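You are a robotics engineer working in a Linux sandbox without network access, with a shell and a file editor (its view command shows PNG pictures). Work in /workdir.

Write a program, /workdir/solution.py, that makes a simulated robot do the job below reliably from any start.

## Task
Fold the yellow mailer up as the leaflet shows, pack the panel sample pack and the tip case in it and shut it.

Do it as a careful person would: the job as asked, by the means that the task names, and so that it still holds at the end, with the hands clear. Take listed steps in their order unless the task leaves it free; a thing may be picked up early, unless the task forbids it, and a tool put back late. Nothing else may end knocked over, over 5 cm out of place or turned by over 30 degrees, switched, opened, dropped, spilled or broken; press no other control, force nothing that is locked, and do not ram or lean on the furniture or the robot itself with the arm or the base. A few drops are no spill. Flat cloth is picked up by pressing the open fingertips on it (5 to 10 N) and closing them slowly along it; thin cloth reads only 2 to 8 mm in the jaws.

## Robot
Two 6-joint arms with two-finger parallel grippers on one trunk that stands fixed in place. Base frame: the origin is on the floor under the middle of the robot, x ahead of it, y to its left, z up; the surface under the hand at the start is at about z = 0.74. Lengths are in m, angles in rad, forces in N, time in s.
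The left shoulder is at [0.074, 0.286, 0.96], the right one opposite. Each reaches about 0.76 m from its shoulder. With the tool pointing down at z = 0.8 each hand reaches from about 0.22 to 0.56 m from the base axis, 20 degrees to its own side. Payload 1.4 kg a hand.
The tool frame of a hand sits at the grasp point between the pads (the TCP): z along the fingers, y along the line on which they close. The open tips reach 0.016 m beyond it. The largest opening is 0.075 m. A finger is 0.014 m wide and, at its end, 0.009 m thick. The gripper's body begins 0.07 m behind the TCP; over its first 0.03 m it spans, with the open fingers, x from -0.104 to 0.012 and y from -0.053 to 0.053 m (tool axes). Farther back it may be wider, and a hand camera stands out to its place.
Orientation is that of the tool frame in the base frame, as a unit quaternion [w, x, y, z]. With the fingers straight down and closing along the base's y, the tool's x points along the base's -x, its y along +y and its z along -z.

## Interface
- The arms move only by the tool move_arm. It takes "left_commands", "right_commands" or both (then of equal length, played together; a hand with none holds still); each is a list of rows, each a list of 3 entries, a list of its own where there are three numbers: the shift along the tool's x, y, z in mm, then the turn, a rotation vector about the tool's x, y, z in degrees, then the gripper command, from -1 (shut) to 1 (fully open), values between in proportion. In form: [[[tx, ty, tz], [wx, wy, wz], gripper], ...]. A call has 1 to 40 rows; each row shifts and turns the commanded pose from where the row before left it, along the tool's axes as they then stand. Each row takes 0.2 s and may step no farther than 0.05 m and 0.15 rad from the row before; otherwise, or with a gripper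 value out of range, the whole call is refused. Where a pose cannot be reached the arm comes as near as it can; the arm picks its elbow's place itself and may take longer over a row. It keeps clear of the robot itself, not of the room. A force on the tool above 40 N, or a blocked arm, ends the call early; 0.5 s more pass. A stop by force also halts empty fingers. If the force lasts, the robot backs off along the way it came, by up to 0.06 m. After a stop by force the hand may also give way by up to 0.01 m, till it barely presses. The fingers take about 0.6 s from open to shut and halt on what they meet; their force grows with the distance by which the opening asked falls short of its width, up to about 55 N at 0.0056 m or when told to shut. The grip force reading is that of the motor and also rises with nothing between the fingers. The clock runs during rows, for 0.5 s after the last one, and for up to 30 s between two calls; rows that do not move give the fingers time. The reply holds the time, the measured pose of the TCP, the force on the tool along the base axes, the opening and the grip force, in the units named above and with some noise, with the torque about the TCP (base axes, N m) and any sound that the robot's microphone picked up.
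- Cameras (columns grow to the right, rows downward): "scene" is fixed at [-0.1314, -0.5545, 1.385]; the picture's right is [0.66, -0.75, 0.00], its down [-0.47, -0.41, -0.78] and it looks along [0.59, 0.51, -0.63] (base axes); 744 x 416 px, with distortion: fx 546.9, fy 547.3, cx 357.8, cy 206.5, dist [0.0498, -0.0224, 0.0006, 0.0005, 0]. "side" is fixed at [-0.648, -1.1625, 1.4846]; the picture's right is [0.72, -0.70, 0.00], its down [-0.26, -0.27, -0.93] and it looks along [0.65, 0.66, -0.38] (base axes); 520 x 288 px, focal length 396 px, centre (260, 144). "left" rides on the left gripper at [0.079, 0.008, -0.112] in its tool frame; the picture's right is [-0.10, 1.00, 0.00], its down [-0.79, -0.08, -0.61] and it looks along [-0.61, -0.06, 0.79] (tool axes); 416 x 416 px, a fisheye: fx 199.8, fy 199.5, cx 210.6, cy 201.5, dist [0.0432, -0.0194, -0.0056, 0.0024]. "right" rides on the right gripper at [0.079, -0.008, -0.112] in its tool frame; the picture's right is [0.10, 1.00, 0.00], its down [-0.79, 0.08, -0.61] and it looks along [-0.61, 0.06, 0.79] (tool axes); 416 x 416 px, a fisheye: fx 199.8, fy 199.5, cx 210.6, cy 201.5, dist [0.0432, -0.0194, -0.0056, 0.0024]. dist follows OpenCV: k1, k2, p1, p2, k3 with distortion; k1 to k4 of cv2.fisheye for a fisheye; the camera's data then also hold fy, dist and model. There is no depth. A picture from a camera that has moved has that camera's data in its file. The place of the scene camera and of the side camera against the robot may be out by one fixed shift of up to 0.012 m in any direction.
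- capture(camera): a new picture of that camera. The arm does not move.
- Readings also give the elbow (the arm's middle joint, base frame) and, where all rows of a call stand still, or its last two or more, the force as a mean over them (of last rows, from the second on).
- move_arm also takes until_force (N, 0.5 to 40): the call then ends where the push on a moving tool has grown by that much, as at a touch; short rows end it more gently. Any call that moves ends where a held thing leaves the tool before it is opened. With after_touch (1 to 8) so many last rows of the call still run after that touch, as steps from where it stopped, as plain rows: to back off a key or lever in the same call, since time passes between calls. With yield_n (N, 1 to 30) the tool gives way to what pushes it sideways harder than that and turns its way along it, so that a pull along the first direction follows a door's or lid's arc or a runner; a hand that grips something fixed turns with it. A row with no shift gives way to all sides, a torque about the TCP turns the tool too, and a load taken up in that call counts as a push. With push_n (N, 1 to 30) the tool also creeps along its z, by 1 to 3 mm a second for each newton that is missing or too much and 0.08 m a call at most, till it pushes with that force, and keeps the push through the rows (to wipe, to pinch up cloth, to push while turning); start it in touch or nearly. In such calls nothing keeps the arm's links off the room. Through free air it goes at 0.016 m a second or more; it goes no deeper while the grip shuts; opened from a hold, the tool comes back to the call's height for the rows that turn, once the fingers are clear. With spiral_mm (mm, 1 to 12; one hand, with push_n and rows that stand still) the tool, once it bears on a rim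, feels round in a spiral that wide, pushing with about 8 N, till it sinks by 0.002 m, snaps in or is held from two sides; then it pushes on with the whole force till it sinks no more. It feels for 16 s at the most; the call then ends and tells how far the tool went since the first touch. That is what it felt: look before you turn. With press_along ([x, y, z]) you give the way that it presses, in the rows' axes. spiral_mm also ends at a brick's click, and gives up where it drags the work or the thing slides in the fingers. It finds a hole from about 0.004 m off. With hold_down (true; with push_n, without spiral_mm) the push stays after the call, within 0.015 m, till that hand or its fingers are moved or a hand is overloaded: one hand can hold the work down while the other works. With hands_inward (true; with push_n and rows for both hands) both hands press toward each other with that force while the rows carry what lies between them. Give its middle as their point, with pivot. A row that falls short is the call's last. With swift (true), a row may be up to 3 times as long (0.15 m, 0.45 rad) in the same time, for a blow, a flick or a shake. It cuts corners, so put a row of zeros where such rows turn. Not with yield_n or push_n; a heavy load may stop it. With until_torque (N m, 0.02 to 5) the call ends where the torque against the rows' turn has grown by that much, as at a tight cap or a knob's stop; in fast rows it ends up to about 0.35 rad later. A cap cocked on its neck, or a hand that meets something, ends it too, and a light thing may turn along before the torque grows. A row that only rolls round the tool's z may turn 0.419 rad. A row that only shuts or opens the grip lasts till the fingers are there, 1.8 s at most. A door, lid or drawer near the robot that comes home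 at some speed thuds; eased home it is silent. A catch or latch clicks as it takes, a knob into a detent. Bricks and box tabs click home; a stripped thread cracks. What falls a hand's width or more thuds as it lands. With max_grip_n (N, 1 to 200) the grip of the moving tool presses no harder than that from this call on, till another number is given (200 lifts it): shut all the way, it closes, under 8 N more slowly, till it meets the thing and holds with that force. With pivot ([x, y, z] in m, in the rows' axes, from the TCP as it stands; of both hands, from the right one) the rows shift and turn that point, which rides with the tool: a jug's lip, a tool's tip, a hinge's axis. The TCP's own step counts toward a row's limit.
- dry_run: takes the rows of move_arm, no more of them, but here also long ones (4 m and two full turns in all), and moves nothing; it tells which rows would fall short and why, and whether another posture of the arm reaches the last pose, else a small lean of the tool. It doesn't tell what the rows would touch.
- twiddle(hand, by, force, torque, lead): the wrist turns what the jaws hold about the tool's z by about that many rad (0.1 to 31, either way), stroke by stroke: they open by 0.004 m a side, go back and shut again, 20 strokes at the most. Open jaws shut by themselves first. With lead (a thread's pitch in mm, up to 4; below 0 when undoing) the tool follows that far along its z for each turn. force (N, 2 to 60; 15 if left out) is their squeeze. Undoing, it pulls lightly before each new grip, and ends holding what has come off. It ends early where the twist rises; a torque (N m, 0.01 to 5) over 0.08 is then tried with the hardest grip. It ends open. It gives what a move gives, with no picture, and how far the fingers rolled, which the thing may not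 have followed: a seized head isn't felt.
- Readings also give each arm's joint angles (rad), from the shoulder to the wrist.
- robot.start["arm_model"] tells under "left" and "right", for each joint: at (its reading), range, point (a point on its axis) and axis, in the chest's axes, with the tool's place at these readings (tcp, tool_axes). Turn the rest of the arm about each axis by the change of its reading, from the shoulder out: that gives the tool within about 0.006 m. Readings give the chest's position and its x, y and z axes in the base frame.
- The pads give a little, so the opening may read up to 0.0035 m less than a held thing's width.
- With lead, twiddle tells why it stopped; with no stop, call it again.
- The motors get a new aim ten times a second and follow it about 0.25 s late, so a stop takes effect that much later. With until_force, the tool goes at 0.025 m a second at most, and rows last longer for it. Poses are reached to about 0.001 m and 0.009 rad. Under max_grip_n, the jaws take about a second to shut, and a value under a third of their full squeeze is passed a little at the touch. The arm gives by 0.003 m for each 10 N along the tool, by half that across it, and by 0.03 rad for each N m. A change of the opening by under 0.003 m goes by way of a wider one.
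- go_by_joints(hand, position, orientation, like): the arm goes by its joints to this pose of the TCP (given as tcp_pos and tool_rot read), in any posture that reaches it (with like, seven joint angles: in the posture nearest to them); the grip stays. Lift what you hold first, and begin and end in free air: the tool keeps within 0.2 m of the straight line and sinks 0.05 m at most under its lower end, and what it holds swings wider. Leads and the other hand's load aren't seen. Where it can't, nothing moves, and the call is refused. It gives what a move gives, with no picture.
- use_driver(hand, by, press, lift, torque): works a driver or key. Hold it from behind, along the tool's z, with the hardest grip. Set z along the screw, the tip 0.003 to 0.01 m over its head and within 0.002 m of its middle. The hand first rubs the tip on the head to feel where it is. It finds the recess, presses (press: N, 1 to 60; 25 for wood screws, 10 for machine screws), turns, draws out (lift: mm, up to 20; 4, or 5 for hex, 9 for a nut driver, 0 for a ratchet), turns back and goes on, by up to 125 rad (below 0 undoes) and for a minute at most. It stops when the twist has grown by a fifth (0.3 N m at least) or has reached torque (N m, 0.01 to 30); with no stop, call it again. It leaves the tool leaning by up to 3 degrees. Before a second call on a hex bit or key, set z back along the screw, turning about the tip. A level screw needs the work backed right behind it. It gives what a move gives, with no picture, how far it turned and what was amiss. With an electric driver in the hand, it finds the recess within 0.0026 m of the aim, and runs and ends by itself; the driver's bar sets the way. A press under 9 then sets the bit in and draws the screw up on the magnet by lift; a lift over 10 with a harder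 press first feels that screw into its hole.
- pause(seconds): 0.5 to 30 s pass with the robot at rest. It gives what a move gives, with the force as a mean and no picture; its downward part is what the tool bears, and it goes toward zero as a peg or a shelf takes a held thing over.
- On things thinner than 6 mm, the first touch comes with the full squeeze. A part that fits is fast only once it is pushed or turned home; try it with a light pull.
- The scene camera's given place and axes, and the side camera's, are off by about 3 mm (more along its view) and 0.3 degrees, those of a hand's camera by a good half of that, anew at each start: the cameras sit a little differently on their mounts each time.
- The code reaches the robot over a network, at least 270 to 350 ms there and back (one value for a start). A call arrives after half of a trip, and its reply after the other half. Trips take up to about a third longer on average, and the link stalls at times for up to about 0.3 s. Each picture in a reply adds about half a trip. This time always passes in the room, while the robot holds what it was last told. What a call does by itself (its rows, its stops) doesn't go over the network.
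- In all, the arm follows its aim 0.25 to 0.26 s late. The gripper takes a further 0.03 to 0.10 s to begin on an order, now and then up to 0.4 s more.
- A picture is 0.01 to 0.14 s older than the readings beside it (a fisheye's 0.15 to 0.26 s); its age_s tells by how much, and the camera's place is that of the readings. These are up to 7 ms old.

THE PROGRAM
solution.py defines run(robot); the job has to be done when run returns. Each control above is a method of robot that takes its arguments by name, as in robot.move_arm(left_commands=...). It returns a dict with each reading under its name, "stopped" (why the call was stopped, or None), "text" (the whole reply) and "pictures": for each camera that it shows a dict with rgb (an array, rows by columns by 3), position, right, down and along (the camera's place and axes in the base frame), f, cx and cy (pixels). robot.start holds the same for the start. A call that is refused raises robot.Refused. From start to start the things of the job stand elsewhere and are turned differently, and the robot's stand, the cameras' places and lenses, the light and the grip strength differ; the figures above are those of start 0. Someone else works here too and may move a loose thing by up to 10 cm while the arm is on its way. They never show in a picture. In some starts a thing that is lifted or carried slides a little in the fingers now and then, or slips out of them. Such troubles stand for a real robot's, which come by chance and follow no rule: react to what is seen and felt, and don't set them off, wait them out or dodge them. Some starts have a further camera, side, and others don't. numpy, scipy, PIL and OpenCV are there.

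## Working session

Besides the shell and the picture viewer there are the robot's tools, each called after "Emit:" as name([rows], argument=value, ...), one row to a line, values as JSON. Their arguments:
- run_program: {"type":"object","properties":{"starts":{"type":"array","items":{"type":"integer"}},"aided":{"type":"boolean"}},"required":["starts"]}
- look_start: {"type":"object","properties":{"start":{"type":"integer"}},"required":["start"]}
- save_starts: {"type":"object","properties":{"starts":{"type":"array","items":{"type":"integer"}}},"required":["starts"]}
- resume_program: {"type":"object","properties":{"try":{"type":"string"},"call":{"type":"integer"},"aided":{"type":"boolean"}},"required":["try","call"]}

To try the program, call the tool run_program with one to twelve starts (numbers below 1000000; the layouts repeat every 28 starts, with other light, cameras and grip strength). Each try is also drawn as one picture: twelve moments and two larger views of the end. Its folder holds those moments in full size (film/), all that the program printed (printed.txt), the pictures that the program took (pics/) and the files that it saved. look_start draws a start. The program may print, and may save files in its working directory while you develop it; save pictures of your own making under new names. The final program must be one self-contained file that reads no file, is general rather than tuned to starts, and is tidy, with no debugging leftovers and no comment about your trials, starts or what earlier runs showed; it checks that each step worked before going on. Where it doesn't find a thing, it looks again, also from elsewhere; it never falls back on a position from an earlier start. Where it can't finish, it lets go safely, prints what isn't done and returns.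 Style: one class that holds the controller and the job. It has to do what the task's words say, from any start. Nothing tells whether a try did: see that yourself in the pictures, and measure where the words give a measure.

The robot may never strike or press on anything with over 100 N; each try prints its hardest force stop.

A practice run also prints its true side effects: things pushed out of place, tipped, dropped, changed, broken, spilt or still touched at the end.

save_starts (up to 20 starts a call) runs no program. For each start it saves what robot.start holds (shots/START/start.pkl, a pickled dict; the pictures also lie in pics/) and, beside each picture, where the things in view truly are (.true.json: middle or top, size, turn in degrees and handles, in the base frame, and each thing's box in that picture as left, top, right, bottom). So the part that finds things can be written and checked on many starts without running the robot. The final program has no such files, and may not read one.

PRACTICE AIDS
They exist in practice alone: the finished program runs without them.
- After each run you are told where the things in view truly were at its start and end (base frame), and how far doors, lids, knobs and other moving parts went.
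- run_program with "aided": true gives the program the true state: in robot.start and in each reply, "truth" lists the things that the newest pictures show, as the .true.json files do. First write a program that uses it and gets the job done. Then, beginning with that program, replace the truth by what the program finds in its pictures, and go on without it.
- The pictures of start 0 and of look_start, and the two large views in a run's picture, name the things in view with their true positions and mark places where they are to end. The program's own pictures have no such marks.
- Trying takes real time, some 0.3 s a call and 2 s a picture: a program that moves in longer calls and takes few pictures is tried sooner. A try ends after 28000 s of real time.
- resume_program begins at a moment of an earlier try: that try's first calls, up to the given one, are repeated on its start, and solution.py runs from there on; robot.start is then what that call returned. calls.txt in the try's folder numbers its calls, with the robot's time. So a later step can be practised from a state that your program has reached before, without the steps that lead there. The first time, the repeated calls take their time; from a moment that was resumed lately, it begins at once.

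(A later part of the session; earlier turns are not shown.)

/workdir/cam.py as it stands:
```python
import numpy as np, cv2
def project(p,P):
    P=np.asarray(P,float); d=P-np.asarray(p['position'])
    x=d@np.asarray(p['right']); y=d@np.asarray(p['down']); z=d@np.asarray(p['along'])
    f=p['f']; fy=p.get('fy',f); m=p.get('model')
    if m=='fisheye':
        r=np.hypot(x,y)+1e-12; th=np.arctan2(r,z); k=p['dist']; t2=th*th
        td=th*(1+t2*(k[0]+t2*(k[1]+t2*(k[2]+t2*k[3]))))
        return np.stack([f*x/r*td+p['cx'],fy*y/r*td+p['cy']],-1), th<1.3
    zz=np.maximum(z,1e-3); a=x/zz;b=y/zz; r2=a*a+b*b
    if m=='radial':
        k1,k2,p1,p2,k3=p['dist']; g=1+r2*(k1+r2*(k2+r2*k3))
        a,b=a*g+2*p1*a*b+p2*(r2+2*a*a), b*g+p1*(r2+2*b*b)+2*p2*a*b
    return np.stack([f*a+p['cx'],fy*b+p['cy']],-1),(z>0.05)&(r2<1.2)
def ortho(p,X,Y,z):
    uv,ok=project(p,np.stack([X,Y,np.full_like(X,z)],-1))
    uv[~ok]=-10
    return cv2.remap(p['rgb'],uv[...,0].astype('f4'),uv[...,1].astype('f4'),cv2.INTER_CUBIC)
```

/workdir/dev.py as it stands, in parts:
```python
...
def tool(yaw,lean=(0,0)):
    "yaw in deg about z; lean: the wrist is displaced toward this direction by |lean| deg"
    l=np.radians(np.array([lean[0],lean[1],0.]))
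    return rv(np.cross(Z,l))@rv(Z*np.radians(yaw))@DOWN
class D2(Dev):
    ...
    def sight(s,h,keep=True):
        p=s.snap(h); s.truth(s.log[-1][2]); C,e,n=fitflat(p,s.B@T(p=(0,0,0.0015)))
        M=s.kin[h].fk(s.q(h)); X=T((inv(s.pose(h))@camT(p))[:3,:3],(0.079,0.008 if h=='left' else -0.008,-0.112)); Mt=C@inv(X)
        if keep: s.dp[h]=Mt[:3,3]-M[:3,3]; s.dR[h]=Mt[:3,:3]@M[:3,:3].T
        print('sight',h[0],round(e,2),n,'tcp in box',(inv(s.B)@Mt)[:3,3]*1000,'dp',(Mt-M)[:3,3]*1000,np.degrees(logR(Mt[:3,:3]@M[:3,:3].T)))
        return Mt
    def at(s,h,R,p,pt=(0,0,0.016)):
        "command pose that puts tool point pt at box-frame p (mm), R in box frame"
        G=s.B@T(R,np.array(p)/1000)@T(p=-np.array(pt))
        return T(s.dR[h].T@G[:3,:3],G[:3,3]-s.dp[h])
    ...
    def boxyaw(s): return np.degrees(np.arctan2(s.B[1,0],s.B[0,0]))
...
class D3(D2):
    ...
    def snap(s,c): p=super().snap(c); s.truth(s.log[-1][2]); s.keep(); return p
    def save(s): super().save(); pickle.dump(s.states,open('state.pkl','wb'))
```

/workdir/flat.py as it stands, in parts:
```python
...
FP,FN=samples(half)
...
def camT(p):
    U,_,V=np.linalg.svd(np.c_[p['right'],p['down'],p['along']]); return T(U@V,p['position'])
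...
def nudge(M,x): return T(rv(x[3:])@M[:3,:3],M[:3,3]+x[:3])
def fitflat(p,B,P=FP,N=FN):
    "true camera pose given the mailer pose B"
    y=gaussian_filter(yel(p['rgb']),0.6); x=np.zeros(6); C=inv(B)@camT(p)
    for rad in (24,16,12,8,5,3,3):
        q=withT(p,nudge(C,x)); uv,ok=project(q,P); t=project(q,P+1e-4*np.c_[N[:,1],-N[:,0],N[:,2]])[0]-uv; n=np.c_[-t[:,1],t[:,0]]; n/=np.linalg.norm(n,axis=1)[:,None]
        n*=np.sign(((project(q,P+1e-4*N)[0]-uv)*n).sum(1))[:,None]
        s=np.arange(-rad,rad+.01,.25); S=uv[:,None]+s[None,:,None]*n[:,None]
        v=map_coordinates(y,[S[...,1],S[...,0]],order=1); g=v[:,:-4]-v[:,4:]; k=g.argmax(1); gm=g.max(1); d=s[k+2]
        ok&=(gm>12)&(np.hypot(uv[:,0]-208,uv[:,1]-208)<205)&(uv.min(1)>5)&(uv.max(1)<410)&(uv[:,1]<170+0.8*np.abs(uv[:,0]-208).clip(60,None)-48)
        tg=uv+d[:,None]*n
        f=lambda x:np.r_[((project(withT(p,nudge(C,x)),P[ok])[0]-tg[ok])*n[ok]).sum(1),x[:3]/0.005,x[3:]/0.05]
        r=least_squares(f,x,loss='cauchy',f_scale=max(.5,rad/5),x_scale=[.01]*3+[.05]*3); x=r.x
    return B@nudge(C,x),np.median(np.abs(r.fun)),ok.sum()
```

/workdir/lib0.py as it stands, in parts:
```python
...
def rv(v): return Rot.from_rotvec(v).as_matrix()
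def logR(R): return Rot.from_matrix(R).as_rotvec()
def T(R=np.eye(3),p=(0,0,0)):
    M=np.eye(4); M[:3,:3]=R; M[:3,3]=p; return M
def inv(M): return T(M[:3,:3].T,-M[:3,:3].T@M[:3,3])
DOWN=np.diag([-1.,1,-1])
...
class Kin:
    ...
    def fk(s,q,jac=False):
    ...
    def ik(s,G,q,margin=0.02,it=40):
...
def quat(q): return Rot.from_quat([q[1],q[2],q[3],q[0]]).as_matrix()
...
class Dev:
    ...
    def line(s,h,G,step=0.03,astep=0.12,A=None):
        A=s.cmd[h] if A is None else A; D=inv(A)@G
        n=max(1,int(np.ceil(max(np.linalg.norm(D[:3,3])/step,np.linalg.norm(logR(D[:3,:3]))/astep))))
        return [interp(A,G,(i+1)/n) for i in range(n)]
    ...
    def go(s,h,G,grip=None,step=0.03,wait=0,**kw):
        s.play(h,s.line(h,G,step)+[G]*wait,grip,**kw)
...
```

Emit:
run_program(starts=[6], aided=true)

```text
start 6: the program ran to its end; ended at 52 s after 38 calls; force stops 0; side effects: sb box is still touched; picture: runs/006_start6/film.png
truly, at the start (base frame, m): yellow mailer middle [0.323, -0.022, 0.741], turned -117.0 degrees; panel sample pack middle [0.323, 0.189, 0.749], turned 59.0 degrees; yellow mailer inside top [0.327, -0.024, 0.743], turned -117.0 degrees; tip case middle [0.482, 0.252, 0.748], turned -38.0 degrees; yellow mailer right front ear middle [0.2, -0.081, 0.741], turned to -0.0 degrees (shut 90.0, open 0.0); yellow mailer front wall middle [0.249, 0.016, 0.741], turned to 0.0 degrees (shut 90.0, open 0.0); yellow mailer right outer wall middle [0.269, -0.127, 0.741], turned to -0.0 degrees (shut 90.0, open 0.0); yellow mailer right wall top middle [0.254, -0.156, 0.741], turned to 0.0 degrees (shut 90.0, open 0.0); yellow mailer left front ear middle [0.3, 0.112, 0.741], turned to -0.0 degrees (shut 90.0,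 open 0.0); yellow mailer right back ear middle [0.346, -0.156, 0.741], turned to 0.0 degrees (shut 90.0, open 0.0); yellow mailer back wall middle [0.397, -0.061, 0.741], turned to -0.0 degrees (shut 90.0, open 0.0); yellow mailer right inner wall middle [0.239, -0.185, 0.741], turned to 0.0 degrees (shut 90.0, open 0.0); yellow mailer left wall top middle [0.392, 0.112, 0.741], turned to 0.0 degrees (shut 90.0, open 0.0); yellow mailer left inner wall middle [0.407, 0.141, 0.741], turned to 0.0 degrees (shut 90.0, open 0.0); yellow mailer left outer wall middle [0.377, 0.083, 0.741], turned to -0.0 degrees (shut 90.0, open 0.0); yellow mailer left back ear middle [0.446, 0.037, 0.741], turned to 0.0 degrees (shut 90.0, open 0.0)
truly, at the end (base frame, m): yellow mailer middle [0.323, -0.022, 0.741], turned -117.0 degrees; panel sample pack middle [0.323, 0.189, 0.749], turned 59.0 degrees; yellow mailer inside top [0.327, -0.024, 0.743], turned -117.0 degrees; tip case middle [0.482, 0.252, 0.748], turned -38.0 degrees; yellow mailer front wall middle [0.249, 0.016, 0.741], turned to 0.0 degrees (shut 90.0, open 0.0); yellow mailer back wall middle [0.397, -0.061, 0.741], turned to 0.0 degrees (shut 90.0, open 0.0); yellow mailer left outer wall middle [0.377, 0.083, 0.741], turned to 0.0 degrees (shut 90.0, open 0.0); yellow mailer left front ear middle [0.3, 0.112, 0.742], turned to 0.0 degrees (shut 90.0, open 0.0); yellow mailer left back ear middle [0.446, 0.037, 0.741], turned to 0.0 degrees (shut 90.0, open 0.0); yellow mailer right inner wall middle [0.239, -0.185, 0.742], turned to -0.0 degrees (shut 90.0, open 0.0); brake disc middle [0.245, -0.315, 0.744], turned -90.0 degrees; yellow mailer left wall top middle [0.392, 0.112, 0.742], turned to -0.0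 degrees (shut 90.0, open 0.0); yellow mailer right outer wall middle [0.269, -0.127, 0.741], turned to 0.0 degrees (shut 90.0, open 0.0); yellow mailer right wall top middle [0.254, -0.156, 0.742], turned to -0.0 degrees (shut 90.0, open 0.0); yellow mailer right front ear middle [0.2, -0.081, 0.742], turned to 0.0 degrees (shut 90.0, open 0.0); yellow mailer right back ear middle [0.346, -0.156, 0.742], turned to 0.0 degrees (shut 90.0, open 0.0)
truly, parts that move: yellow mailer right front ear turns from 90 (shut) to 0 (open) degrees: -0 at the start, -0 to -0 on the way, 0 at the end; yellow mailer front wall turns from 90 (shut) to 0 (open) degrees: 0 at the start, 0 to 0 on the way, 0 at the end; yellow mailer right outer wall turns from 90 (shut) to 0 (open) degrees: -0 at the start, -0 to -0 on the way, 0 at the end; yellow mailer right wall top turns from 90 (shut) to 0 (open) degrees: 0 at the start, 0 to 0 on the way, -0 at the end; yellow mailer left front ear turns from 90 (shut) to 0 (open) degrees: -0 at the start, -0 to -0 on the way, 0 at the end; yellow mailer right back ear turns from 90 (shut) to 0 (open) degrees: 0 at the start, 0 to 0 on the way, 0 at the end; yellow mailer back wall turns from 90 (shut) to 0 (open) degrees: -0 at the start, -0 to -0 on the way, 0 at the end; yellow mailer right inner wall turns from 90 (shut) to 0 (open) degrees: 0 at the start, 0 to 0 on the way, -0 at the end
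sight l 0.25 148 tcp in box [-26.   -3.   55.5] dp [ 2.3  7.  -1.6] [0.5 0.7 1.4]
hold l tip [-19.6  -1.6   1.9] F [-1.8 -1.8 11.4] w 0.0 #5 box [323. -22.] -117 tilt 0 
sight r 0.27 46 tcp in box [187.1   0.6  40.5] dp [-0.4  0.4 -5.1] [ 4.8 -2.9  3.3]
pad down r tip [218.7   0.7   0.1] F [ 1.4 -0.4  2.3] w 0.0752 #9 box [323. -22.] -117 tilt 0 
pad in r tip [205.2   0.1  -0.6] F [ 2.6 -0.8  1.2] w 0.0752 #10 box [323. -22.] -117 tilt 0 
pad up r tip [206.   -0.    3.5] F [ 0.6  0.8 -2.9] w 0.0752 #11 box [323. -22.] -117 tilt 0 
pad up r tip [205.7   0.8   9.9] F [-0.1  0.3 -2. ] w 0.0752 #12 box [323. -22.] -117 tilt 0 
pad up r tip [205.2  -0.4  19.8] F [-0.5  0.2 -4.2] w 0.0752 #13 box [323. -22.] -117 tilt 0 
 #15 box [323. -22.] -117 tilt 0 
released #16 box [323. -22.] -117 tilt 0 
sight r 0.27 42 tcp in box [223.9  -0.9  48.6] dp [1.7 5.2 2.2] [ 1.5 -0.6  2.5]
back down r tip [221.2   0.6   2. ] F [-1.3 -0.2  2.2] w 0.0001 #20 box [323. -22.] -117 tilt 0 
back in r tip [216.2   0.1   1.1] F [2.7 1.1 7.5] w 0.0001 #21 box [323. -22.] -117 tilt 0 
back up r tip [213.8   1.8   5.9] F [-0.   1.1 -2.7] w 0.0001 #22 box [323. -22.] -117 tilt 0 
back up r tip [212.7   2.1  11.4] F [ 1.2  0.3 -2.4] w 0.0001 #23 box [323. -22.] -117 tilt 0 
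back up r tip [211.7   1.2  21.2] F [ 1.2  0.1 -2.3] w 0.0001 #24 box [323. -22.] -117 tilt 0 
 #26 box [323. -22.] -117 tilt 0 
released #27 box [323. -22.] -117 tilt 0 
sight r 0.81 38 tcp in box [225.   11.5 -22.5] dp [ 17.9  14.  -60.5] [  5.4 -10.9   2.6]
back30 down r tip [217.3  -0.5  10.4] F [-1.4 -0.3  2.1] w 0.0001 #31 box [323. -22.] -117 tilt 0 
back30 in r tip [206.2  -0.5   8.2] F [ 1.8 -1.1  0.2] w 0.0001 #32 box [323. -22.] -117 tilt 0 
back30 up r tip [204.1  -0.2  11.8] F [ 1.2  0.4 -1.5] w 0.0001 #33 box [323. -22.] -117 tilt 0 
back30 up r tip [202.6  -0.2  17.9] F [ 1.2  0.9 -2.9] w 0.0001 #34 box [323. -22.] -117 tilt 0 
back30 up r tip [199.1  -0.   27.2] F [ 1.1  1.  -1.7] w 0.0001 #35 box [323. -22.] -117 tilt 0 
 #37 box [323. -22.] -117 tilt 0 
released #38 box [323. -22.] -117 tilt 0
```

```bash
cd /workdir; head -14 runs/006*/printed.txt | cut -c1-150
```

```text
sight l 0.25 148 tcp in box [-26.   -3.   55.5] dp [ 2.3  7.  -1.6] [0.5 0.7 1.4]
hold l tip [-19.6  -1.6   1.9] F [-1.8 -1.8 11.4] w 0.0 #5 box [323. -22.] -117 tilt 0 
sight r 0.27 46 tcp in box [187.1   0.6  40.5] dp [-0.4  0.4 -5.1] [ 4.8 -2.9  3.3]
pad down r tip [218.7   0.7   0.1] F [ 1.4 -0.4  2.3] w 0.0752 #9 box [323. -22.] -117 tilt 0 
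pad in r tip [205.2   0.1  -0.6] F [ 2.6 -0.8  1.2] w 0.0752 #10 box [323. -22.] -117 tilt 0 
pad up r tip [206.   -0.    3.5] F [ 0.6  0.8 -2.9] w 0.0752 #11 box [323. -22.] -117 tilt 0 
pad up r tip [205.7   0.8   9.9] F [-0.1  0.3 -2. ] w 0.0752 #12 box [323. -22.] -117 tilt 0 
pad up r tip [205.2  -0.4  19.8] F [-0.5  0.2 -4.2] w 0.0752 #13 box [323. -22.] -117 tilt 0 
 #15 box [323. -22.] -117 tilt 0 
released #16 box [323. -22.] -117 tilt 0 
sight r 0.27 42 tcp in box [223.9  -0.9  48.6] dp [1.7 5.2 2.2] [ 1.5 -0.6  2.5]
back down r tip [221.2   0.6   2. ] F [-1.3 -0.2  2.2] w 0.0001 #20 box [323. -22.] -117 tilt 0 
back in r tip [216.2   0.1   1.1] F [2.7 1.1 7.5] w 0.0001 #21 box [323. -22.] -117 tilt 0 
back up r tip [213.8   1.8   5.9] F [-0.   1.1 -2.7] w 0.0001 #22 box [323. -22.] -117 tilt 0 
```

```bash
cd /workdir; python3 -c "
import pickle,numpy as np,cv2
from cam import *
from lib0 import *
out=[]
for s in (17,24,29,11,18,22):
    st=pickle.load(open(f'shots/{s}/start.pkl','rb')); p=st['pictures']['scene']; M=T(quat(st['right_tool_rot']),st['right_tcp_pos'])
    c=project(p,(M@[-0.02,0,-0.07,1])[:3])[0]; dist=np.linalg.norm(M[:3,3]-p['position']); w=0.14*p['f']/dist; k=260/w
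    A=np.float32([[k,0,260-k*c[0]],[0,k,260-k*c[1]]]); im=cv2.warpAffine((255*(p['rgb']/255.)**0.6).astype('u1'),A,(520,520),flags=cv2.INTER_CUBIC)
    for P in [(0,.0375,.016),(0,-.0375,.016),(.079,-.008,-.112)]+[(x,y,-.07) for x in (-.104,.012) for y in (-.053,.053)]:
        u=A@np.r_[project(p,(M@np.r_[P,1])[:3])[0],1]; cv2.circle(im,tuple(u.astype(int)),3,(255,0,0),-1)
    out.append(im)
cv2.imwrite('v/a.png',np.vstack([np.hstack(out[:3]),np.hstack(out[3:])])[...,::-1])
"
```

```text
(no output)
```

View /workdir/v/a.png

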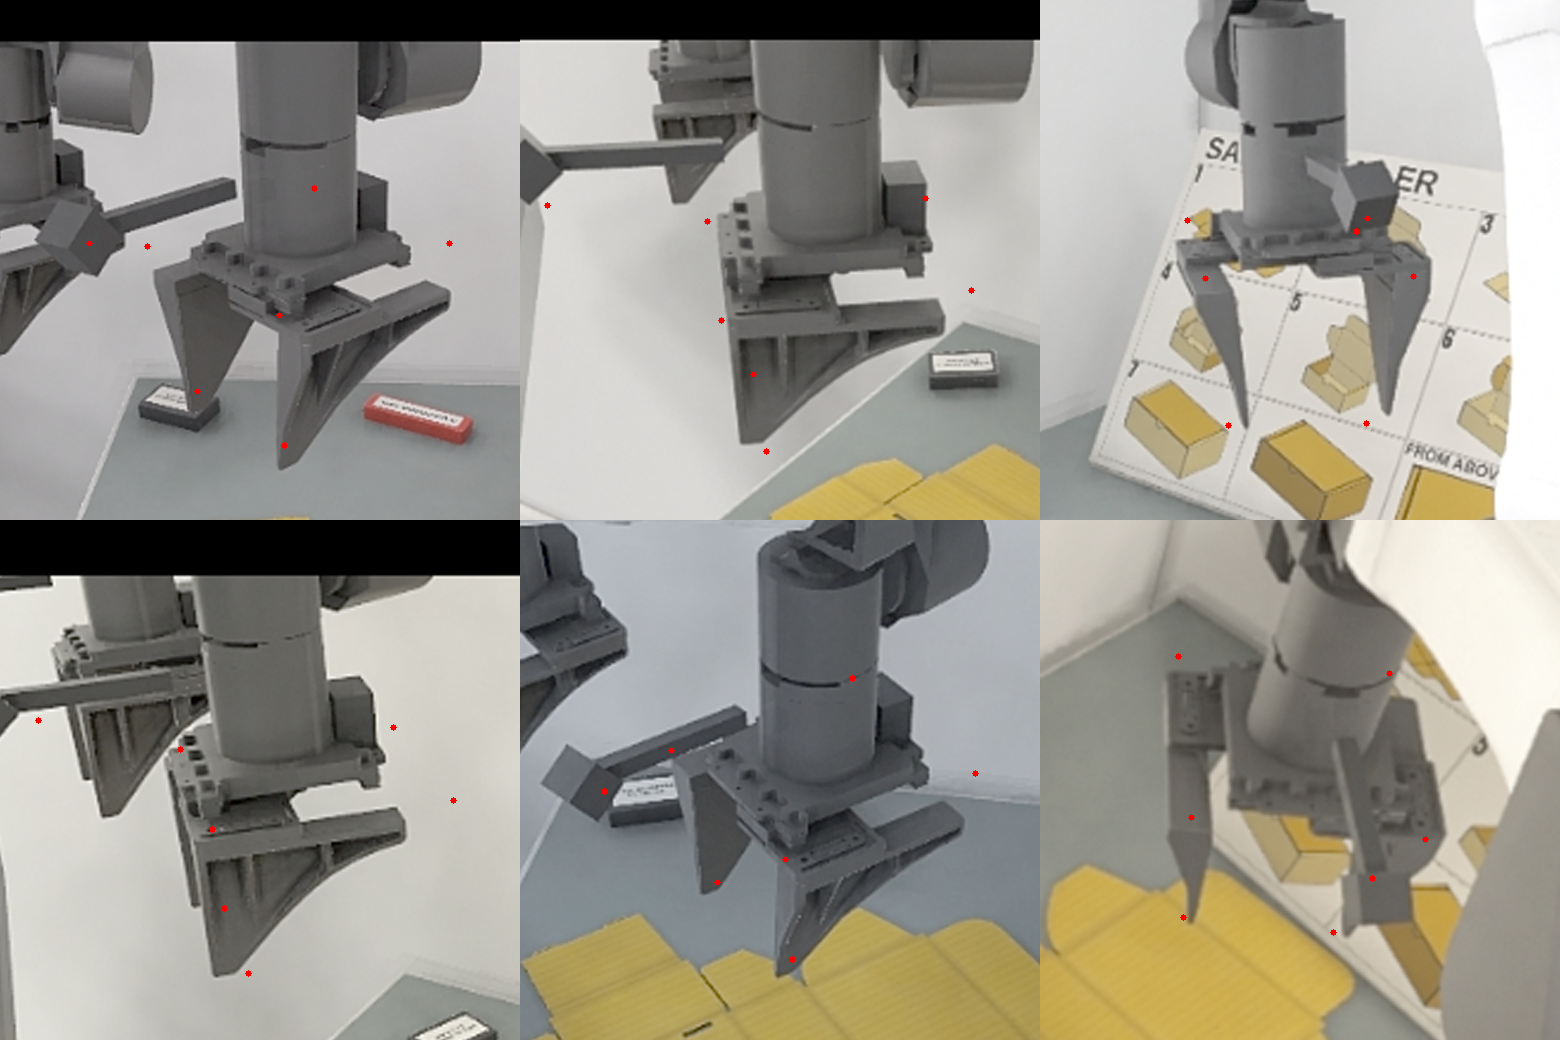

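```bash
cd /workdir
cat > solution.py <<'E'
import sys; sys.path.insert(0,'/workdir')
from dev import *
def run(robot):
  d=D3(robot); y0=-d.boxyaw(); rng=np.random.default_rng(1)
  try:
   for h,o in (('right','left'),('left','right')):
    sg=1 if o=='left' else -1
    d.go(o,T(DOWN,(0.3,0.33*sg,0.97)),grip=-1)
    n=0
    while n<26:
        R=tool(y0+rng.uniform(-110,110)-40*sg*-1,rng.normal(0,20,2))
        p=np.r_[rng.uniform(-80,80),rng.uniform(-60,100),rng.uniform(50,130)]
        G=d.at(h,R,p); ok=G[0,3]>0.26 and (G@[0.09,0,-0.12,1])[0]>0.19 and (G@[-0.1,0,-0.08,1])[0]<0.52 and (G@[0.09,0,-0.12,1])[0]<0.52 and -R[2,2]>0.75
        if not ok: continue
        q=d.q(h)
        for P in d.line(h,G):
            q,e=d.kin[h].ik(P,q,0.05); ok&=e<1e-3
        if not ok: continue
        d.go(h,G,grip=-1 if n<20 else 1,wait=1); d.snap(h); n+=1
        if n%6==0: d.snap('scene')
  finally: d.save()
E
```

```text
(no output)
```

Emit:
run_program(starts=[6,32], aided=true)

```text
start 6: the program ran to its end; ended at 223 s after 114 calls; force stops 0; side effects: none; picture: runs/007_start6/film.png
truly, at the start (base frame, m): yellow mailer middle [0.323, -0.022, 0.741], turned -117.0 degrees; panel sample pack middle [0.323, 0.189, 0.749], turned 59.0 degrees; yellow mailer inside top [0.327, -0.024, 0.743], turned -117.0 degrees; tip case middle [0.482, 0.252, 0.748], turned -38.0 degrees; yellow mailer right front ear middle [0.2, -0.081, 0.741], turned to -0.0 degrees (shut 90.0, open 0.0); yellow mailer front wall middle [0.249, 0.016, 0.741], turned to 0.0 degrees (shut 90.0, open 0.0); yellow mailer right outer wall middle [0.269, -0.127, 0.741], turned to -0.0 degrees (shut 90.0, open 0.0); yellow mailer right wall top middle [0.254,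 -0.156, 0.741], turned to 0.0 degrees (shut 90.0, open 0.0); yellow mailer left front ear middle [0.3, 0.112, 0.741], turned to -0.0 degrees (shut 90.0, open 0.0); yellow mailer right back ear middle [0.346, -0.156, 0.741], turned to 0.0 degrees (shut 90.0, open 0.0); yellow mailer back wall middle [0.397, -0.061, 0.741], turned to -0.0 degrees (shut 90.0, open 0.0); yellow mailer right inner wall middle [0.239, -0.185, 0.741], turned to 0.0 degrees (shut 90.0, open 0.0); yellow mailer left wall top middle [0.392, 0.112, 0.741], turned to 0.0 degrees (shut 90.0, open 0.0); yellow mailer left inner wall middle [0.407, 0.141, 0.741], turned to 0.0 degrees (shut 90.0, open 0.0); yellow mailer left outer wall middle [0.377, 0.083, 0.741], turned to -0.0 degrees (shut 90.0, open 0.0); yellow mailer left back ear middle [0.446, 0.037, 0.741], turned to 0.0 degrees (shut 90.0, open 0.0)
truly, at the end (base frame, m): yellow mailer middle [0.323, -0.022, 0.741], turned -117.0 degrees; panel sample pack middle [0.323, 0.189, 0.749], turned 59.0 degrees; yellow mailer inside top [0.327, -0.024, 0.743], turned -117.0 degrees; tip case middle [0.482, 0.252, 0.748], turned -38.0 degrees; yellow mailer back wall middle [0.397, -0.061, 0.741], turned to -0.0 degrees (shut 90.0, open 0.0); yellow mailer left outer wall middle [0.377, 0.083, 0.741], turned to -0.0 degrees (shut 90.0, open 0.0); yellow mailer left back ear middle [0.446, 0.037, 0.741], turned to 0.0 degrees (shut 90.0, open 0.0); yellow mailer left wall top middle [0.392, 0.112, 0.741], turned to 0.0 degrees (shut 90.0, open 0.0); yellow mailer front wall middle [0.249, 0.016, 0.741], turned to 0.0 degrees (shut 90.0, open 0.0); yellow mailer left front ear middle [0.3, 0.112, 0.741], turned to -0.0 degrees (shut 90.0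, open 0.0); yellow mailer lid middle [0.47, -0.098, 0.741], turned to -0.0 degrees (shut 90.0, open 0.0); yellow mailer left lid wing middle [0.516, -0.011, 0.741], turned to 0.0 degrees (shut 90.0, open 0.0); yellow mailer left inner wall middle [0.407, 0.141, 0.741], turned to 0.0 degrees (shut 90.0, open 0.0); yellow mailer right back ear middle [0.346, -0.156, 0.741], turned to 0.0 degrees (shut 90.0, open 0.0); yellow mailer right outer wall middle [0.269, -0.127, 0.741], turned to -0.0 degrees (shut 90.0, open 0.0); yellow mailer right front ear middle [0.2, -0.081, 0.741], turned to -0.0 degrees (shut 90.0, open 0.0)
truly, parts that move: yellow mailer right front ear turns from 90 (shut) to 0 (open) degrees: -0 at the start, -0 to -0 on the way, -0 at the end; yellow mailer front wall turns from 90 (shut) to 0 (open) degrees: 0 at the start, 0 to 0 on the way, 0 at the end; yellow mailer right outer wall turns from 90 (shut) to 0 (open) degrees: -0 at the start, -0 to -0 on the way, -0 at the end; yellow mailer right wall top turns from 90 (shut) to 0 (open) degrees: 0 at the start, 0 to 0 on the way, 0 at the end; yellow mailer left front ear turns from 90 (shut) to 0 (open) degrees: -0 at the start, -0 to -0 on the way, -0 at the end; yellow mailer right back ear turns from 90 (shut) to 0 (open) degrees: 0 at the start, 0 to 0 on the way, 0 at the end; yellow mailer back wall turns from 90 (shut) to 0 (open) degrees: -0 at the start, -0 to -0 on the way, -0 at the end; yellow mailer right inner wall turns from 90 (shut) to 0 (open) degrees: 0 at the start, 0 to 0 on the way, 0 at the end

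start 32: the program ran to its end; ended at 219 s after 114 calls; force stops 0; side effects: none; picture: runs/007_start32/film.png
truly, at the start (base frame, m): yellow mailer middle [0.41, -0.002, 0.744], turned -107.0 degrees; panel sample pack middle [0.35, 0.218, 0.749], turned 174.0 degrees; yellow mailer inside top [0.414, -0.003, 0.746], turned -107.0 degrees; tip case middle [0.49, 0.281, 0.748], turned -126.0 degrees; feed gear middle [0.28, -0.44, 0.744], turned -90.0 degrees; feed gear middle [0.28, -0.38, 0.744], turned -90.0 degrees; feed roller middle [0.28, -0.5, 0.745], turned -90.0 degrees; brake disc middle [0.295, -0.315, 0.744], turned -90.0 degrees; pressure washer middle [0.375, -0.36, 0.744], turned -90.0 degrees; feed roller middle [0.28, -0.56, 0.745], turned -90.0 degrees; brake nut middle [0.395, -0.28, 0.747], turned -90.0 degrees; yellow mailer left front ear middle [0.362, 0.125, 0.746], turned to -0.0 degrees (shut 90.0, open 0.0); yellow mailer left inner wall middle [0.463, 0.173, 0.747], turned to -0.0 degrees (shut 90.0, open 0.0); wire spool middle [0.475, -0.35, 0.757], turned -90.0 degrees; yellow mailer left wall top middle [0.453, 0.142, 0.747], turned to -0.0 degrees (shut 90.0, open 0.0); wire guide middle [0.28, -0.624, 0.75], turned -90.0 degrees
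truly, at the end (base frame, m): yellow mailer middle [0.41, -0.002, 0.744], turned -107.0 degrees; panel sample pack middle [0.35, 0.218, 0.749], turned 174.0 degrees; yellow mailer inside top [0.414, -0.003, 0.746], turned -107.0 degrees; tip case middle [0.49, 0.281, 0.748], turned -126.0 degrees; yellow mailer back wall middle [0.49, -0.026, 0.744], turned to -0.4 degrees (shut 90.0, open 0.0); yellow mailer left back ear middle [0.52, 0.078, 0.747], turned to -0.0 degrees (shut 90.0, open 0.0); yellow mailer left outer wall middle [0.444, 0.111, 0.747], turned to -0.5 degrees (shut 90.0, open 0.0); yellow mailer lid middle [0.568, -0.05, 0.744], turned to -0.2 degrees (shut 90.0, open 0.0); yellow mailer right back ear middle [0.457, -0.13, 0.742], turned to 0.6 degrees (shut 90.0, open 0.0); yellow mailer front wall middle [0.33, 0.022, 0.744], turned to -0.0 degrees (shut 90.0, open 0.0); yellow mailer left lid wing middle [0.597, 0.044, 0.745], turned to -2.7 degrees (shut 90.0, open 0.0); yellow mailer left wall top middle [0.453, 0.142, 0.747], turned to -0.0 degrees (shut 90.0, open 0.0); yellow mailer right outer wall middle [0.376, -0.115, 0.742], turned to 1.0 degrees (shut 90.0, open 0.0); yellow mailer left front ear middle [0.362, 0.125, 0.746], turned to -0.0 degrees (shut 90.0, open 0.0); yellow mailer right lid wing middle [0.54, -0.145, 0.742], turned to 1.2 degrees (shut 90.0, open 0.0); yellow mailer left inner wall middle [0.463, 0.173, 0.747], turned to -0.0 degrees (shut 90.0, open 0.0)
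truly, parts that move: yellow mailer left front ear turns from 90 (shut) to 0 (open) degrees: -0 at the start, -0 to -0 on the way, -0 at the end; yellow mailer left inner wall turns from 90 (shut) to 0 (open) degrees: -0 at the start, -0 to -0 on the way, -0 at the end; yellow mailer left wall top turns from 90 (shut) to 0 (open) degrees: -0 at the start, -0 to -0 on the way, -0 at the end; yellow mailer right outer wall turns from 90 (shut) to 0 (open) degrees: 1 at the start, 1 to 1 on the way, 1 at the end; yellow mailer right wall top turns from 90 (shut) to 0 (open) degrees: 0.2 at the start, 0.2 to 0.2 on the way, 0.2 at the end; yellow mailer right front ear turns from 90 (shut) to 0 (open) degrees: 0.9 at the start, 0.9 to 0.9 on the way, 0.9 at the end; yellow mailer right back ear turns from 90 (shut) to 0 (open) degrees: 0.6 at the start, 0.6 to 0.6 on the way, 0.6 at the end; yellow mailer right inner wall turns from 90 (shut) to 0 (open) degrees: 0.1 at the start, 0.1 to 0.1 on the way, 0.1 at the end
```

```bash
cd /workdir; ls runs; cat > mask1.py <<'E'
from flat import *
import cv2,glob
out=[]
for run in sorted(glob.glob('runs/00[78]*')):
  L=pickle.load(open(run+'/log.pkl','rb'))
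  for h in ('left','right'):
    for op in (0,1):
      ims=[e[2]['pictures'][h]['rgb'] for e in L if e[0]=='pic' and e[1]==h and (e[3][h+'_gripper_width']>0.03)==op]
      out.append(np.max(ims,0))
im=np.vstack([np.hstack(out[:4]),np.hstack(out[4:])])
cv2.imwrite('v/a.png',im[...,::-1])
E
python3 mask1.py
```

```text
003_start6
004_start6
005_start6
006_start6
007_start32
007_start6
```

View /workdir/v/a.png

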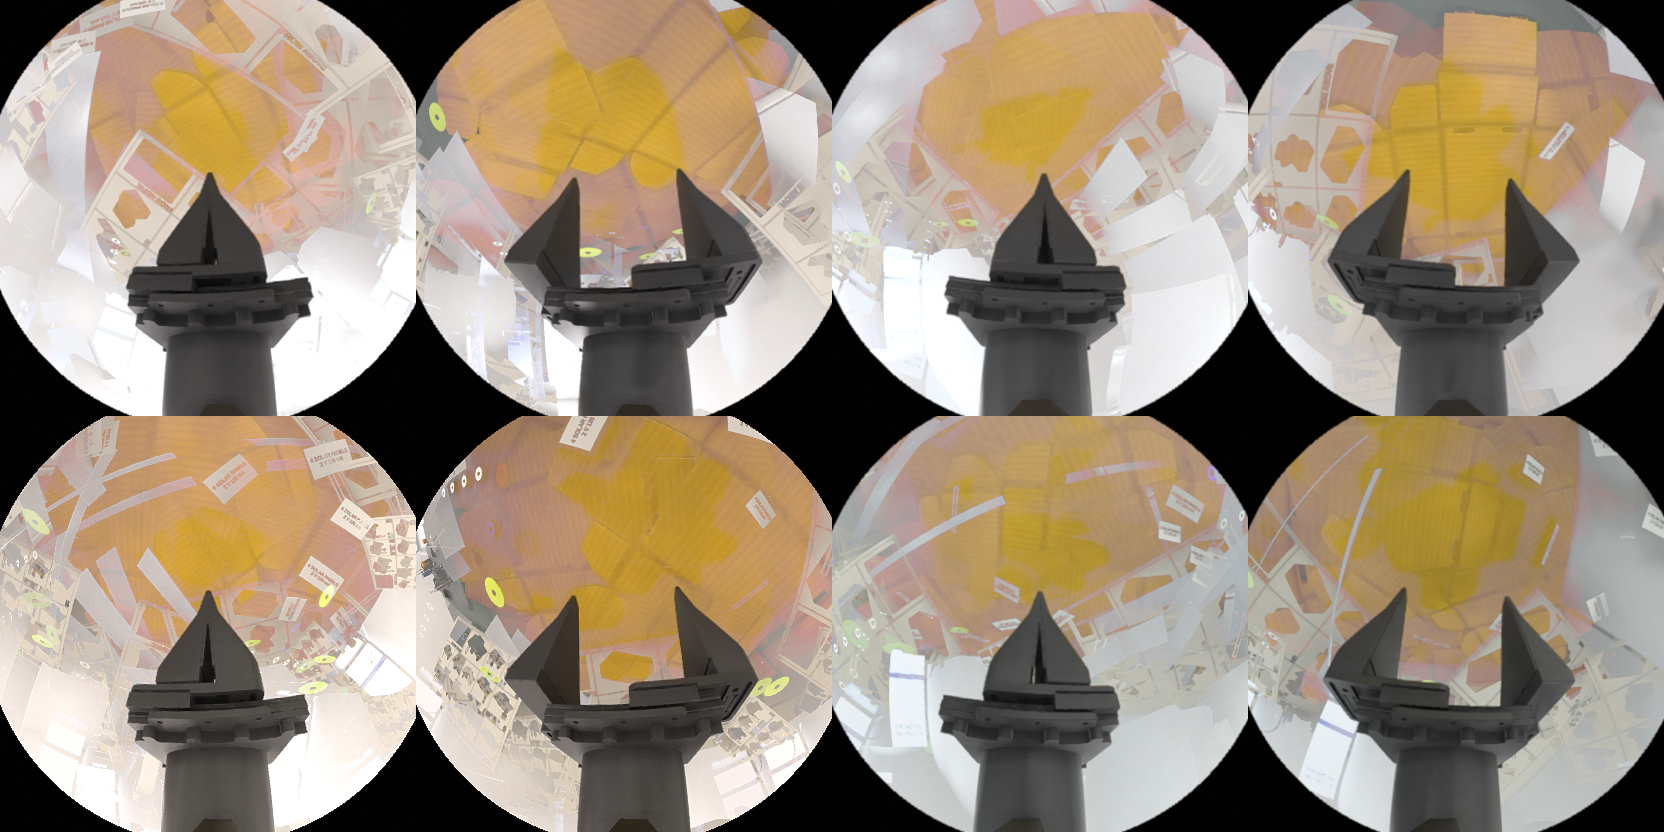

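```bash
cd /workdir; python3 - <<'E'
s=open('flat.py').read()
s=s.replace('def fitflat(p,B,P=FP,N=FN):','''import cv2
def handmask(p,h,width):
    m=np.zeros(p['rgb'].shape[:2],'u1'); sg=1 if h=='left' else -1
    q=dict(p); q.update(position=np.array([.079,.008*sg,-.112]),right=np.array([-.102*sg,.995,0]),down=np.array([-.786,-.08*sg,-.613]),along=np.array([-.61,-.063*sg,.79]))
    for s in (1,-1):
        w=width/2
        V=np.array([(x,s*(w+y),z) for x,y,z in [(.006,-.001,.018),(.006,.005,.018),(-.008,-.001,.018),(-.008,.005,.018),(.012,-.001,-.06),(.012,.022,-.06),(.01,.017,-.035),(-.06,-.002,-.06),(-.06,.02,-.06)]])
        cv2.fillConvexPoly(m,cv2.convexHull(project(q,V)[0].astype('i4')),1)
    cv2.fillConvexPoly(m,np.int32([(100,258),(320,258),(320,330),(280,415),(145,415),(100,330)]),1)
    yy,xx=np.indices(m.shape); m[np.hypot(xx-208,yy-208)>214]=1; m[:3]=1;m[-3:]=1;m[:,:3]=1;m[:,-3:]=1
    return cv2.dilate(m,np.ones((5,5),'u1'))>0
def fitflat(p,B,mask,P=FP,N=FN):''')
s=s.replace("v=map_coordinates(y,[S[...,1],S[...,0]],order=1); g=v[:,:-4]-v[:,4:];","v=map_coordinates(y,[S[...,1],S[...,0]],order=1); g=v[:,:-4]-v[:,4:]; hid=map_coordinates(mask.astype('u1'),[S[...,1],S[...,0]],order=0,cval=1)>0; g[hid[:,2:-2]]=0; ok&=~hid[:,len(s)//2];")
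s=s.replace("&(np.hypot(uv[:,0]-208,uv[:,1]-208)<205)&(uv.min(1)>5)&(uv.max(1)<410)&(uv[:,1]<170+0.8*np.abs(uv[:,0]-208).clip(60,None)-48)","")
s=s.replace("return B@nudge(C,x),np.median(np.abs(r.fun)),ok.sum()","fitflat.data=(P[ok],tg[ok],n[ok]); fitflat.J=r.jac\n    return B@nudge(C,x),np.median(np.abs(r.fun)),ok.sum()")
open('flat.py','w').write(s)
s=open('dev.py').read()
s=s.replace("fitflat(p,s.B@T(p=(0,0,0.0015)))","fitflat(p,s.B@T(p=(0,0,0.0015)),handmask(p,h,s.r[h+'_gripper_width']))")
open('dev.py','w').write(s)
E
cat > cal2.py <<'E'
from flat import *
import sys
np.set_printoptions(suppress=True,precision=1,linewidth=170)
out={}
for run,B in (('007_start6',T(rv([0,0,np.radians(-117)]),(0.323,-0.022,0.7415))),('007_start32',T(rv([0,0,np.radians(-107)]),(0.41,-0.002,0.744)))):
  L=pickle.load(open(f'runs/{run}/log.pkl','rb'))
  for h in ('right','left'):
    kin=Kin(L[0][1]['arm_model'][h]); D=[]; qp=None
    for e in L:
      if e[0]=='pic' and e[1]==h:
        p=e[2]['pictures'][h]; r=e[3]; m=handmask(p,h,r[h+'_gripper_width']); C,err,n=fitflat(p,B,m)
        M=T(quat(r[h+'_tool_rot']),r[h+'_tcp_pos']); q=np.array(r[h+'_joint angles'])[J]
        X=T((inv(M)@camT(p))[:3,:3],(.079,.008 if h=='left' else -.008,-.112)); Mt=C@inv(X); F=kin.fk(q)
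        if run=='007_start6': print(round(err,2),n,'dp',(Mt-F)[:3,3]*1000,'tool',Mt[:3,:3].T@(Mt-F)[:3,3]*1000,'dR tool',np.degrees(logR(F[:3,:3].T@Mt[:3,:3])),'q',np.round(q,1))
        pp={k:v for k,v in p.items() if k!='rgb'}
        D.append(dict(q=q,Mt=Mt,X=X,err=err,n=n,p=pp,data=fitflat.data,qp=qp)); qp=q
        if len(D)==22 and run=='007_start6': 
            im=p['rgb'].copy(); im[m]//=2; im[m,2]=120; cv2.imwrite(f'v/{h}.png',im[...,::-1])
    out[run,h]=(kin,B,D)
pickle.dump(out,open('cal.pkl','wb'))
E
python3 cal2.py | head -40
```

```text
0.25 209 dp [-2.4  2.   1.1] tool [ 0.1  3.3 -0.5] dR tool [-1.  -0.8 -3.2] q [ 0.7  0.3  2.1  0.6  1.4 -0.1]
0.25 146 dp [-2.  -3.3 -2.2] tool [2.6 3.3 1.3] dR tool [ 0.1 -1.3 -2.6] q [ 0.7  0.8  1.3  1.   1.4 -1.2]
0.25 233 dp [-2.1  4.  -2.3] tool [3.4 3.1 2.1] dR tool [-0.7  0.5 -2.9] q [0.7 0.8 1.1 1.3 1.6 1.2]
0.25 193 dp [-2.7  1.4 -6.2] tool [ 5.4 -2.3  3.6] dR tool [ 0.4  0.8 -2.4] q [0.9 0.8 1.2 1.2 2.2 2. ]
0.25 203 dp [-3.2  0.5 -5.2] tool [0.9 4.5 4. ] dR tool [-1.2 -0.1 -2.9] q [ 0.9  0.6  1.5  1.   1.9 -0.1]
0.25 195 dp [0.3 3.  1.9] tool [ 2.   2.9 -0.8] dR tool [-0.9  0.8 -3.1] q [0.5 0.3 2.  0.8 1.2 1.2]
0.25 165 dp [-3.9  4.2 -0.2] tool [ 5.1  2.4 -1.1] dR tool [-1.2  0.5 -3.5] q [0.5 0.2 2.3 0.2 1.7 1. ]
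0.25 187 dp [-0.9  3.8  0.6] tool [ 1.3  3.7 -0.2] dR tool [-1.3  0.1 -3. ] q [0.5 0.7 1.5 1.  1.5 0.7]
0.25 174 dp [0.1 2.7 0.9] tool [ 0.9  2.7 -0.3] dR tool [-1.2  0.7 -2.7] q [0.6 0.4 2.  0.8 1.3 1. ]
0.26 152 dp [-1.6 -2.3 -6. ] tool [0.7 2.7 6. ] dR tool [-0.6 -1.4 -2.7] q [ 0.9  0.9  1.3  1.   1.7 -1.1]
0.25 132 dp [-2.8 -1.2 -3.1] tool [1.  3.3 2.6] dR tool [-0.2 -1.2 -3. ] q [ 0.8  0.6  1.7  0.7  1.3 -1.1]
0.25 112 dp [-2.9 -2.7 -3.3] tool [3.8 2.8 2.1] dR tool [-1.  -1.  -3.2] q [ 0.9  0.7  1.5  0.7  1.4 -0.5]
0.25 180 dp [-0.8  4.6 -0.4] tool [3.8 2.8 0.3] dR tool [-0.9  0.8 -2.8] q [0.6 0.5 1.7 0.9 1.6 1.4]
0.25 152 dp [-0.  -1.2 -3.2] tool [1.7 0.2 3. ] dR tool [ 0.4 -1.7 -2.6] q [ 0.8  0.8  1.3  1.2  1.4 -1.3]
0.24 136 dp [-1.9 -2.6 -4.7] tool [-0.6  5.3  2. ] dR tool [ 0.1 -1.2 -3.3] q [ 1.   0.3  2.2  0.1  1.5 -1.6]
0.25 156 dp [-2.   0.4 -3. ] tool [-0.1  2.1  3. ] dR tool [-0.5 -1.2 -2.9] q [ 0.8  0.7  1.4  1.   1.6 -0.7]
0.27 198 dp [ 0.5  1.8 -3.6] tool [-0.2 -2.3  3.4] dR tool [ 0.7 -1.7 -2.7] q [ 0.8  0.5  1.6  1.2  1.5 -1.7]
0.25 154 dp [-2.4 -2.  -6.8] tool [1.3 4.4 5.9] dR tool [-1.1 -0.1 -2.8] q [ 1.1  0.7  1.6  0.8  2.  -0.3]
0.25 200 dp [-2.2  0.9 -1.7] tool [1.3 2.3 1.3] dR tool [-1.1 -0.5 -2.9] q [0.8 0.4 2.  0.5 1.7 0. ]
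0.25 173 dp [ 2.6  4.6 -0.6] tool [-0.5  5.3 -0.1] dR tool [-1.6  0.2 -3.1] q [0.5 0.8 1.3 1.5 1.2 0.9]
0.24 163 dp [-4.3 -0.9 -4. ] tool [3.3 4.1 2.6] dR tool [-0.8 -0.7 -2.9] q [ 0.9  0.4  1.7  0.7  1.6 -0.3]
0.25 172 dp [-2.3 -0.3  2.8] tool [ 2.1  0.9 -2.9] dR tool [-0.9  0.7 -3.7] q [ 0.5  0.4  2.2 -0.   1.1  1. ]
0.25 186 dp [-0.2  1.9 -0.7] tool [-0.4  1.8  0.8] dR tool [-1.4 -0.4 -2.8] q [0.5 0.9 1.1 1.1 1.5 0.3]
0.23 194 dp [-3.8  2.2 -2.9] tool [3.6 3.  2.3] dR tool [-1.3  0.3 -3. ] q [0.8 0.6 1.6 0.9 1.7 0.6]
0.26 225 dp [ 0.1  3.7 -3.2] tool [3.5 2.3 2.5] dR tool [-0.3  0.9 -2.5] q [0.8 0.5 1.6 1.2 1.7 1.9]
0.25 177 dp [-3.1  2.2 -1.7] tool [3.9 0.  1.3] dR tool [-0.1  1.  -2.9] q [0.8 0.4 2.  0.7 1.7 1.4]
0.24 205 dp [ 1.3  7.4 -5.5] tool [ 5.9 -6.6  3. ] dR tool [ 1.4  0.  -0.8] q [ 1.   0.3  2.   0.4  1.6 -1.4]
0.25 206 dp [ 3.9  8.1 -5.6] tool [ 6.9 -2.5  7.6] dR tool [ 1.5  0.7 -0.9] q [ 1.2  0.7  1.6  0.8  1.9 -1. ]
0.24 178 dp [ 0.7  7.5 -3.4] tool [5.8 4.4 4. ] dR tool [ 0.2  1.3 -1. ] q [1.  0.6 1.7 0.8 1.7 0. ]
0.24 144 dp [ 4.  10.4 -5.7] tool [12.   1.   3.6] dR tool [ 0.9  1.1 -1.1] q [ 1.1  0.6  1.8  0.4  1.6 -0.7]
0.24 185 dp [ 2.8 10.  -7.9] tool [-3.7 10.   7.4] dR tool [-1.6  0.2 -0.1] q [1.1 0.6 1.7 0.4 2.1 1.5]
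0.25 196 dp [2.9 4.7 0.6] tool [-2.4  4.4 -2.3] dR tool [ 0.3  0.2 -1.7] q [0.5 0.6 1.5 1.2 1.3 0.5]
0.25 164 dp [ 4.   5.3 -1.9] tool [-3.7  5.9 -0.6] dR tool [-0.1  0.4 -1.7] q [0.8 1.  1.2 1.2 1.2 0.6]
0.25 180 dp [ 3.6  4.3 -2.6] tool [4.3 4.4 0.7] dR tool [ 0.5  0.1 -1.9] q [ 0.8  1.   0.9  1.4  1.2 -0.8]
0.24 130 dp [-1.1  7.  -2.5] tool [-4.9  4.5  3.5] dR tool [-1.6  0.2 -1.1] q [0.8 0.4 1.8 0.8 1.9 1.8]
0.25 157 dp [ 2.8  6.9 -3. ] tool [3.7 3.5 6.2] dR tool [ 0.8  1.2 -1.6] q [ 1.   0.8  1.5  1.   2.  -0.2]
0.25 220 dp [-0.2  7.1 -3.8] tool [ 8.  -0.3  0.3] dR tool [ 0.6  0.6 -1.5] q [ 0.8  0.3  2.   0.5  1.3 -0.7]
0.24 184 dp [ 2.6  6.3 -3.2] tool [-4.5  5.   3.4] dR tool [-0.6  0.3 -1.6] q [0.9 0.8 1.1 1.3 1.5 1.1]
0.24 125 dp [ 5.1  7.8 -3.9] tool [9.1 3.9 2.2] dR tool [ 0.9  0.5 -1.8] q [ 1.   1.   0.9  1.2  1.4 -0.8]
0.25 182 dp [ 4.8  6.9 -5.5] tool [6.1 2.1 7.7] dR tool [ 1.4  0.4 -1.5] q [ 1.1  1.1  0.9  1.3  1.8 -0.8]
```

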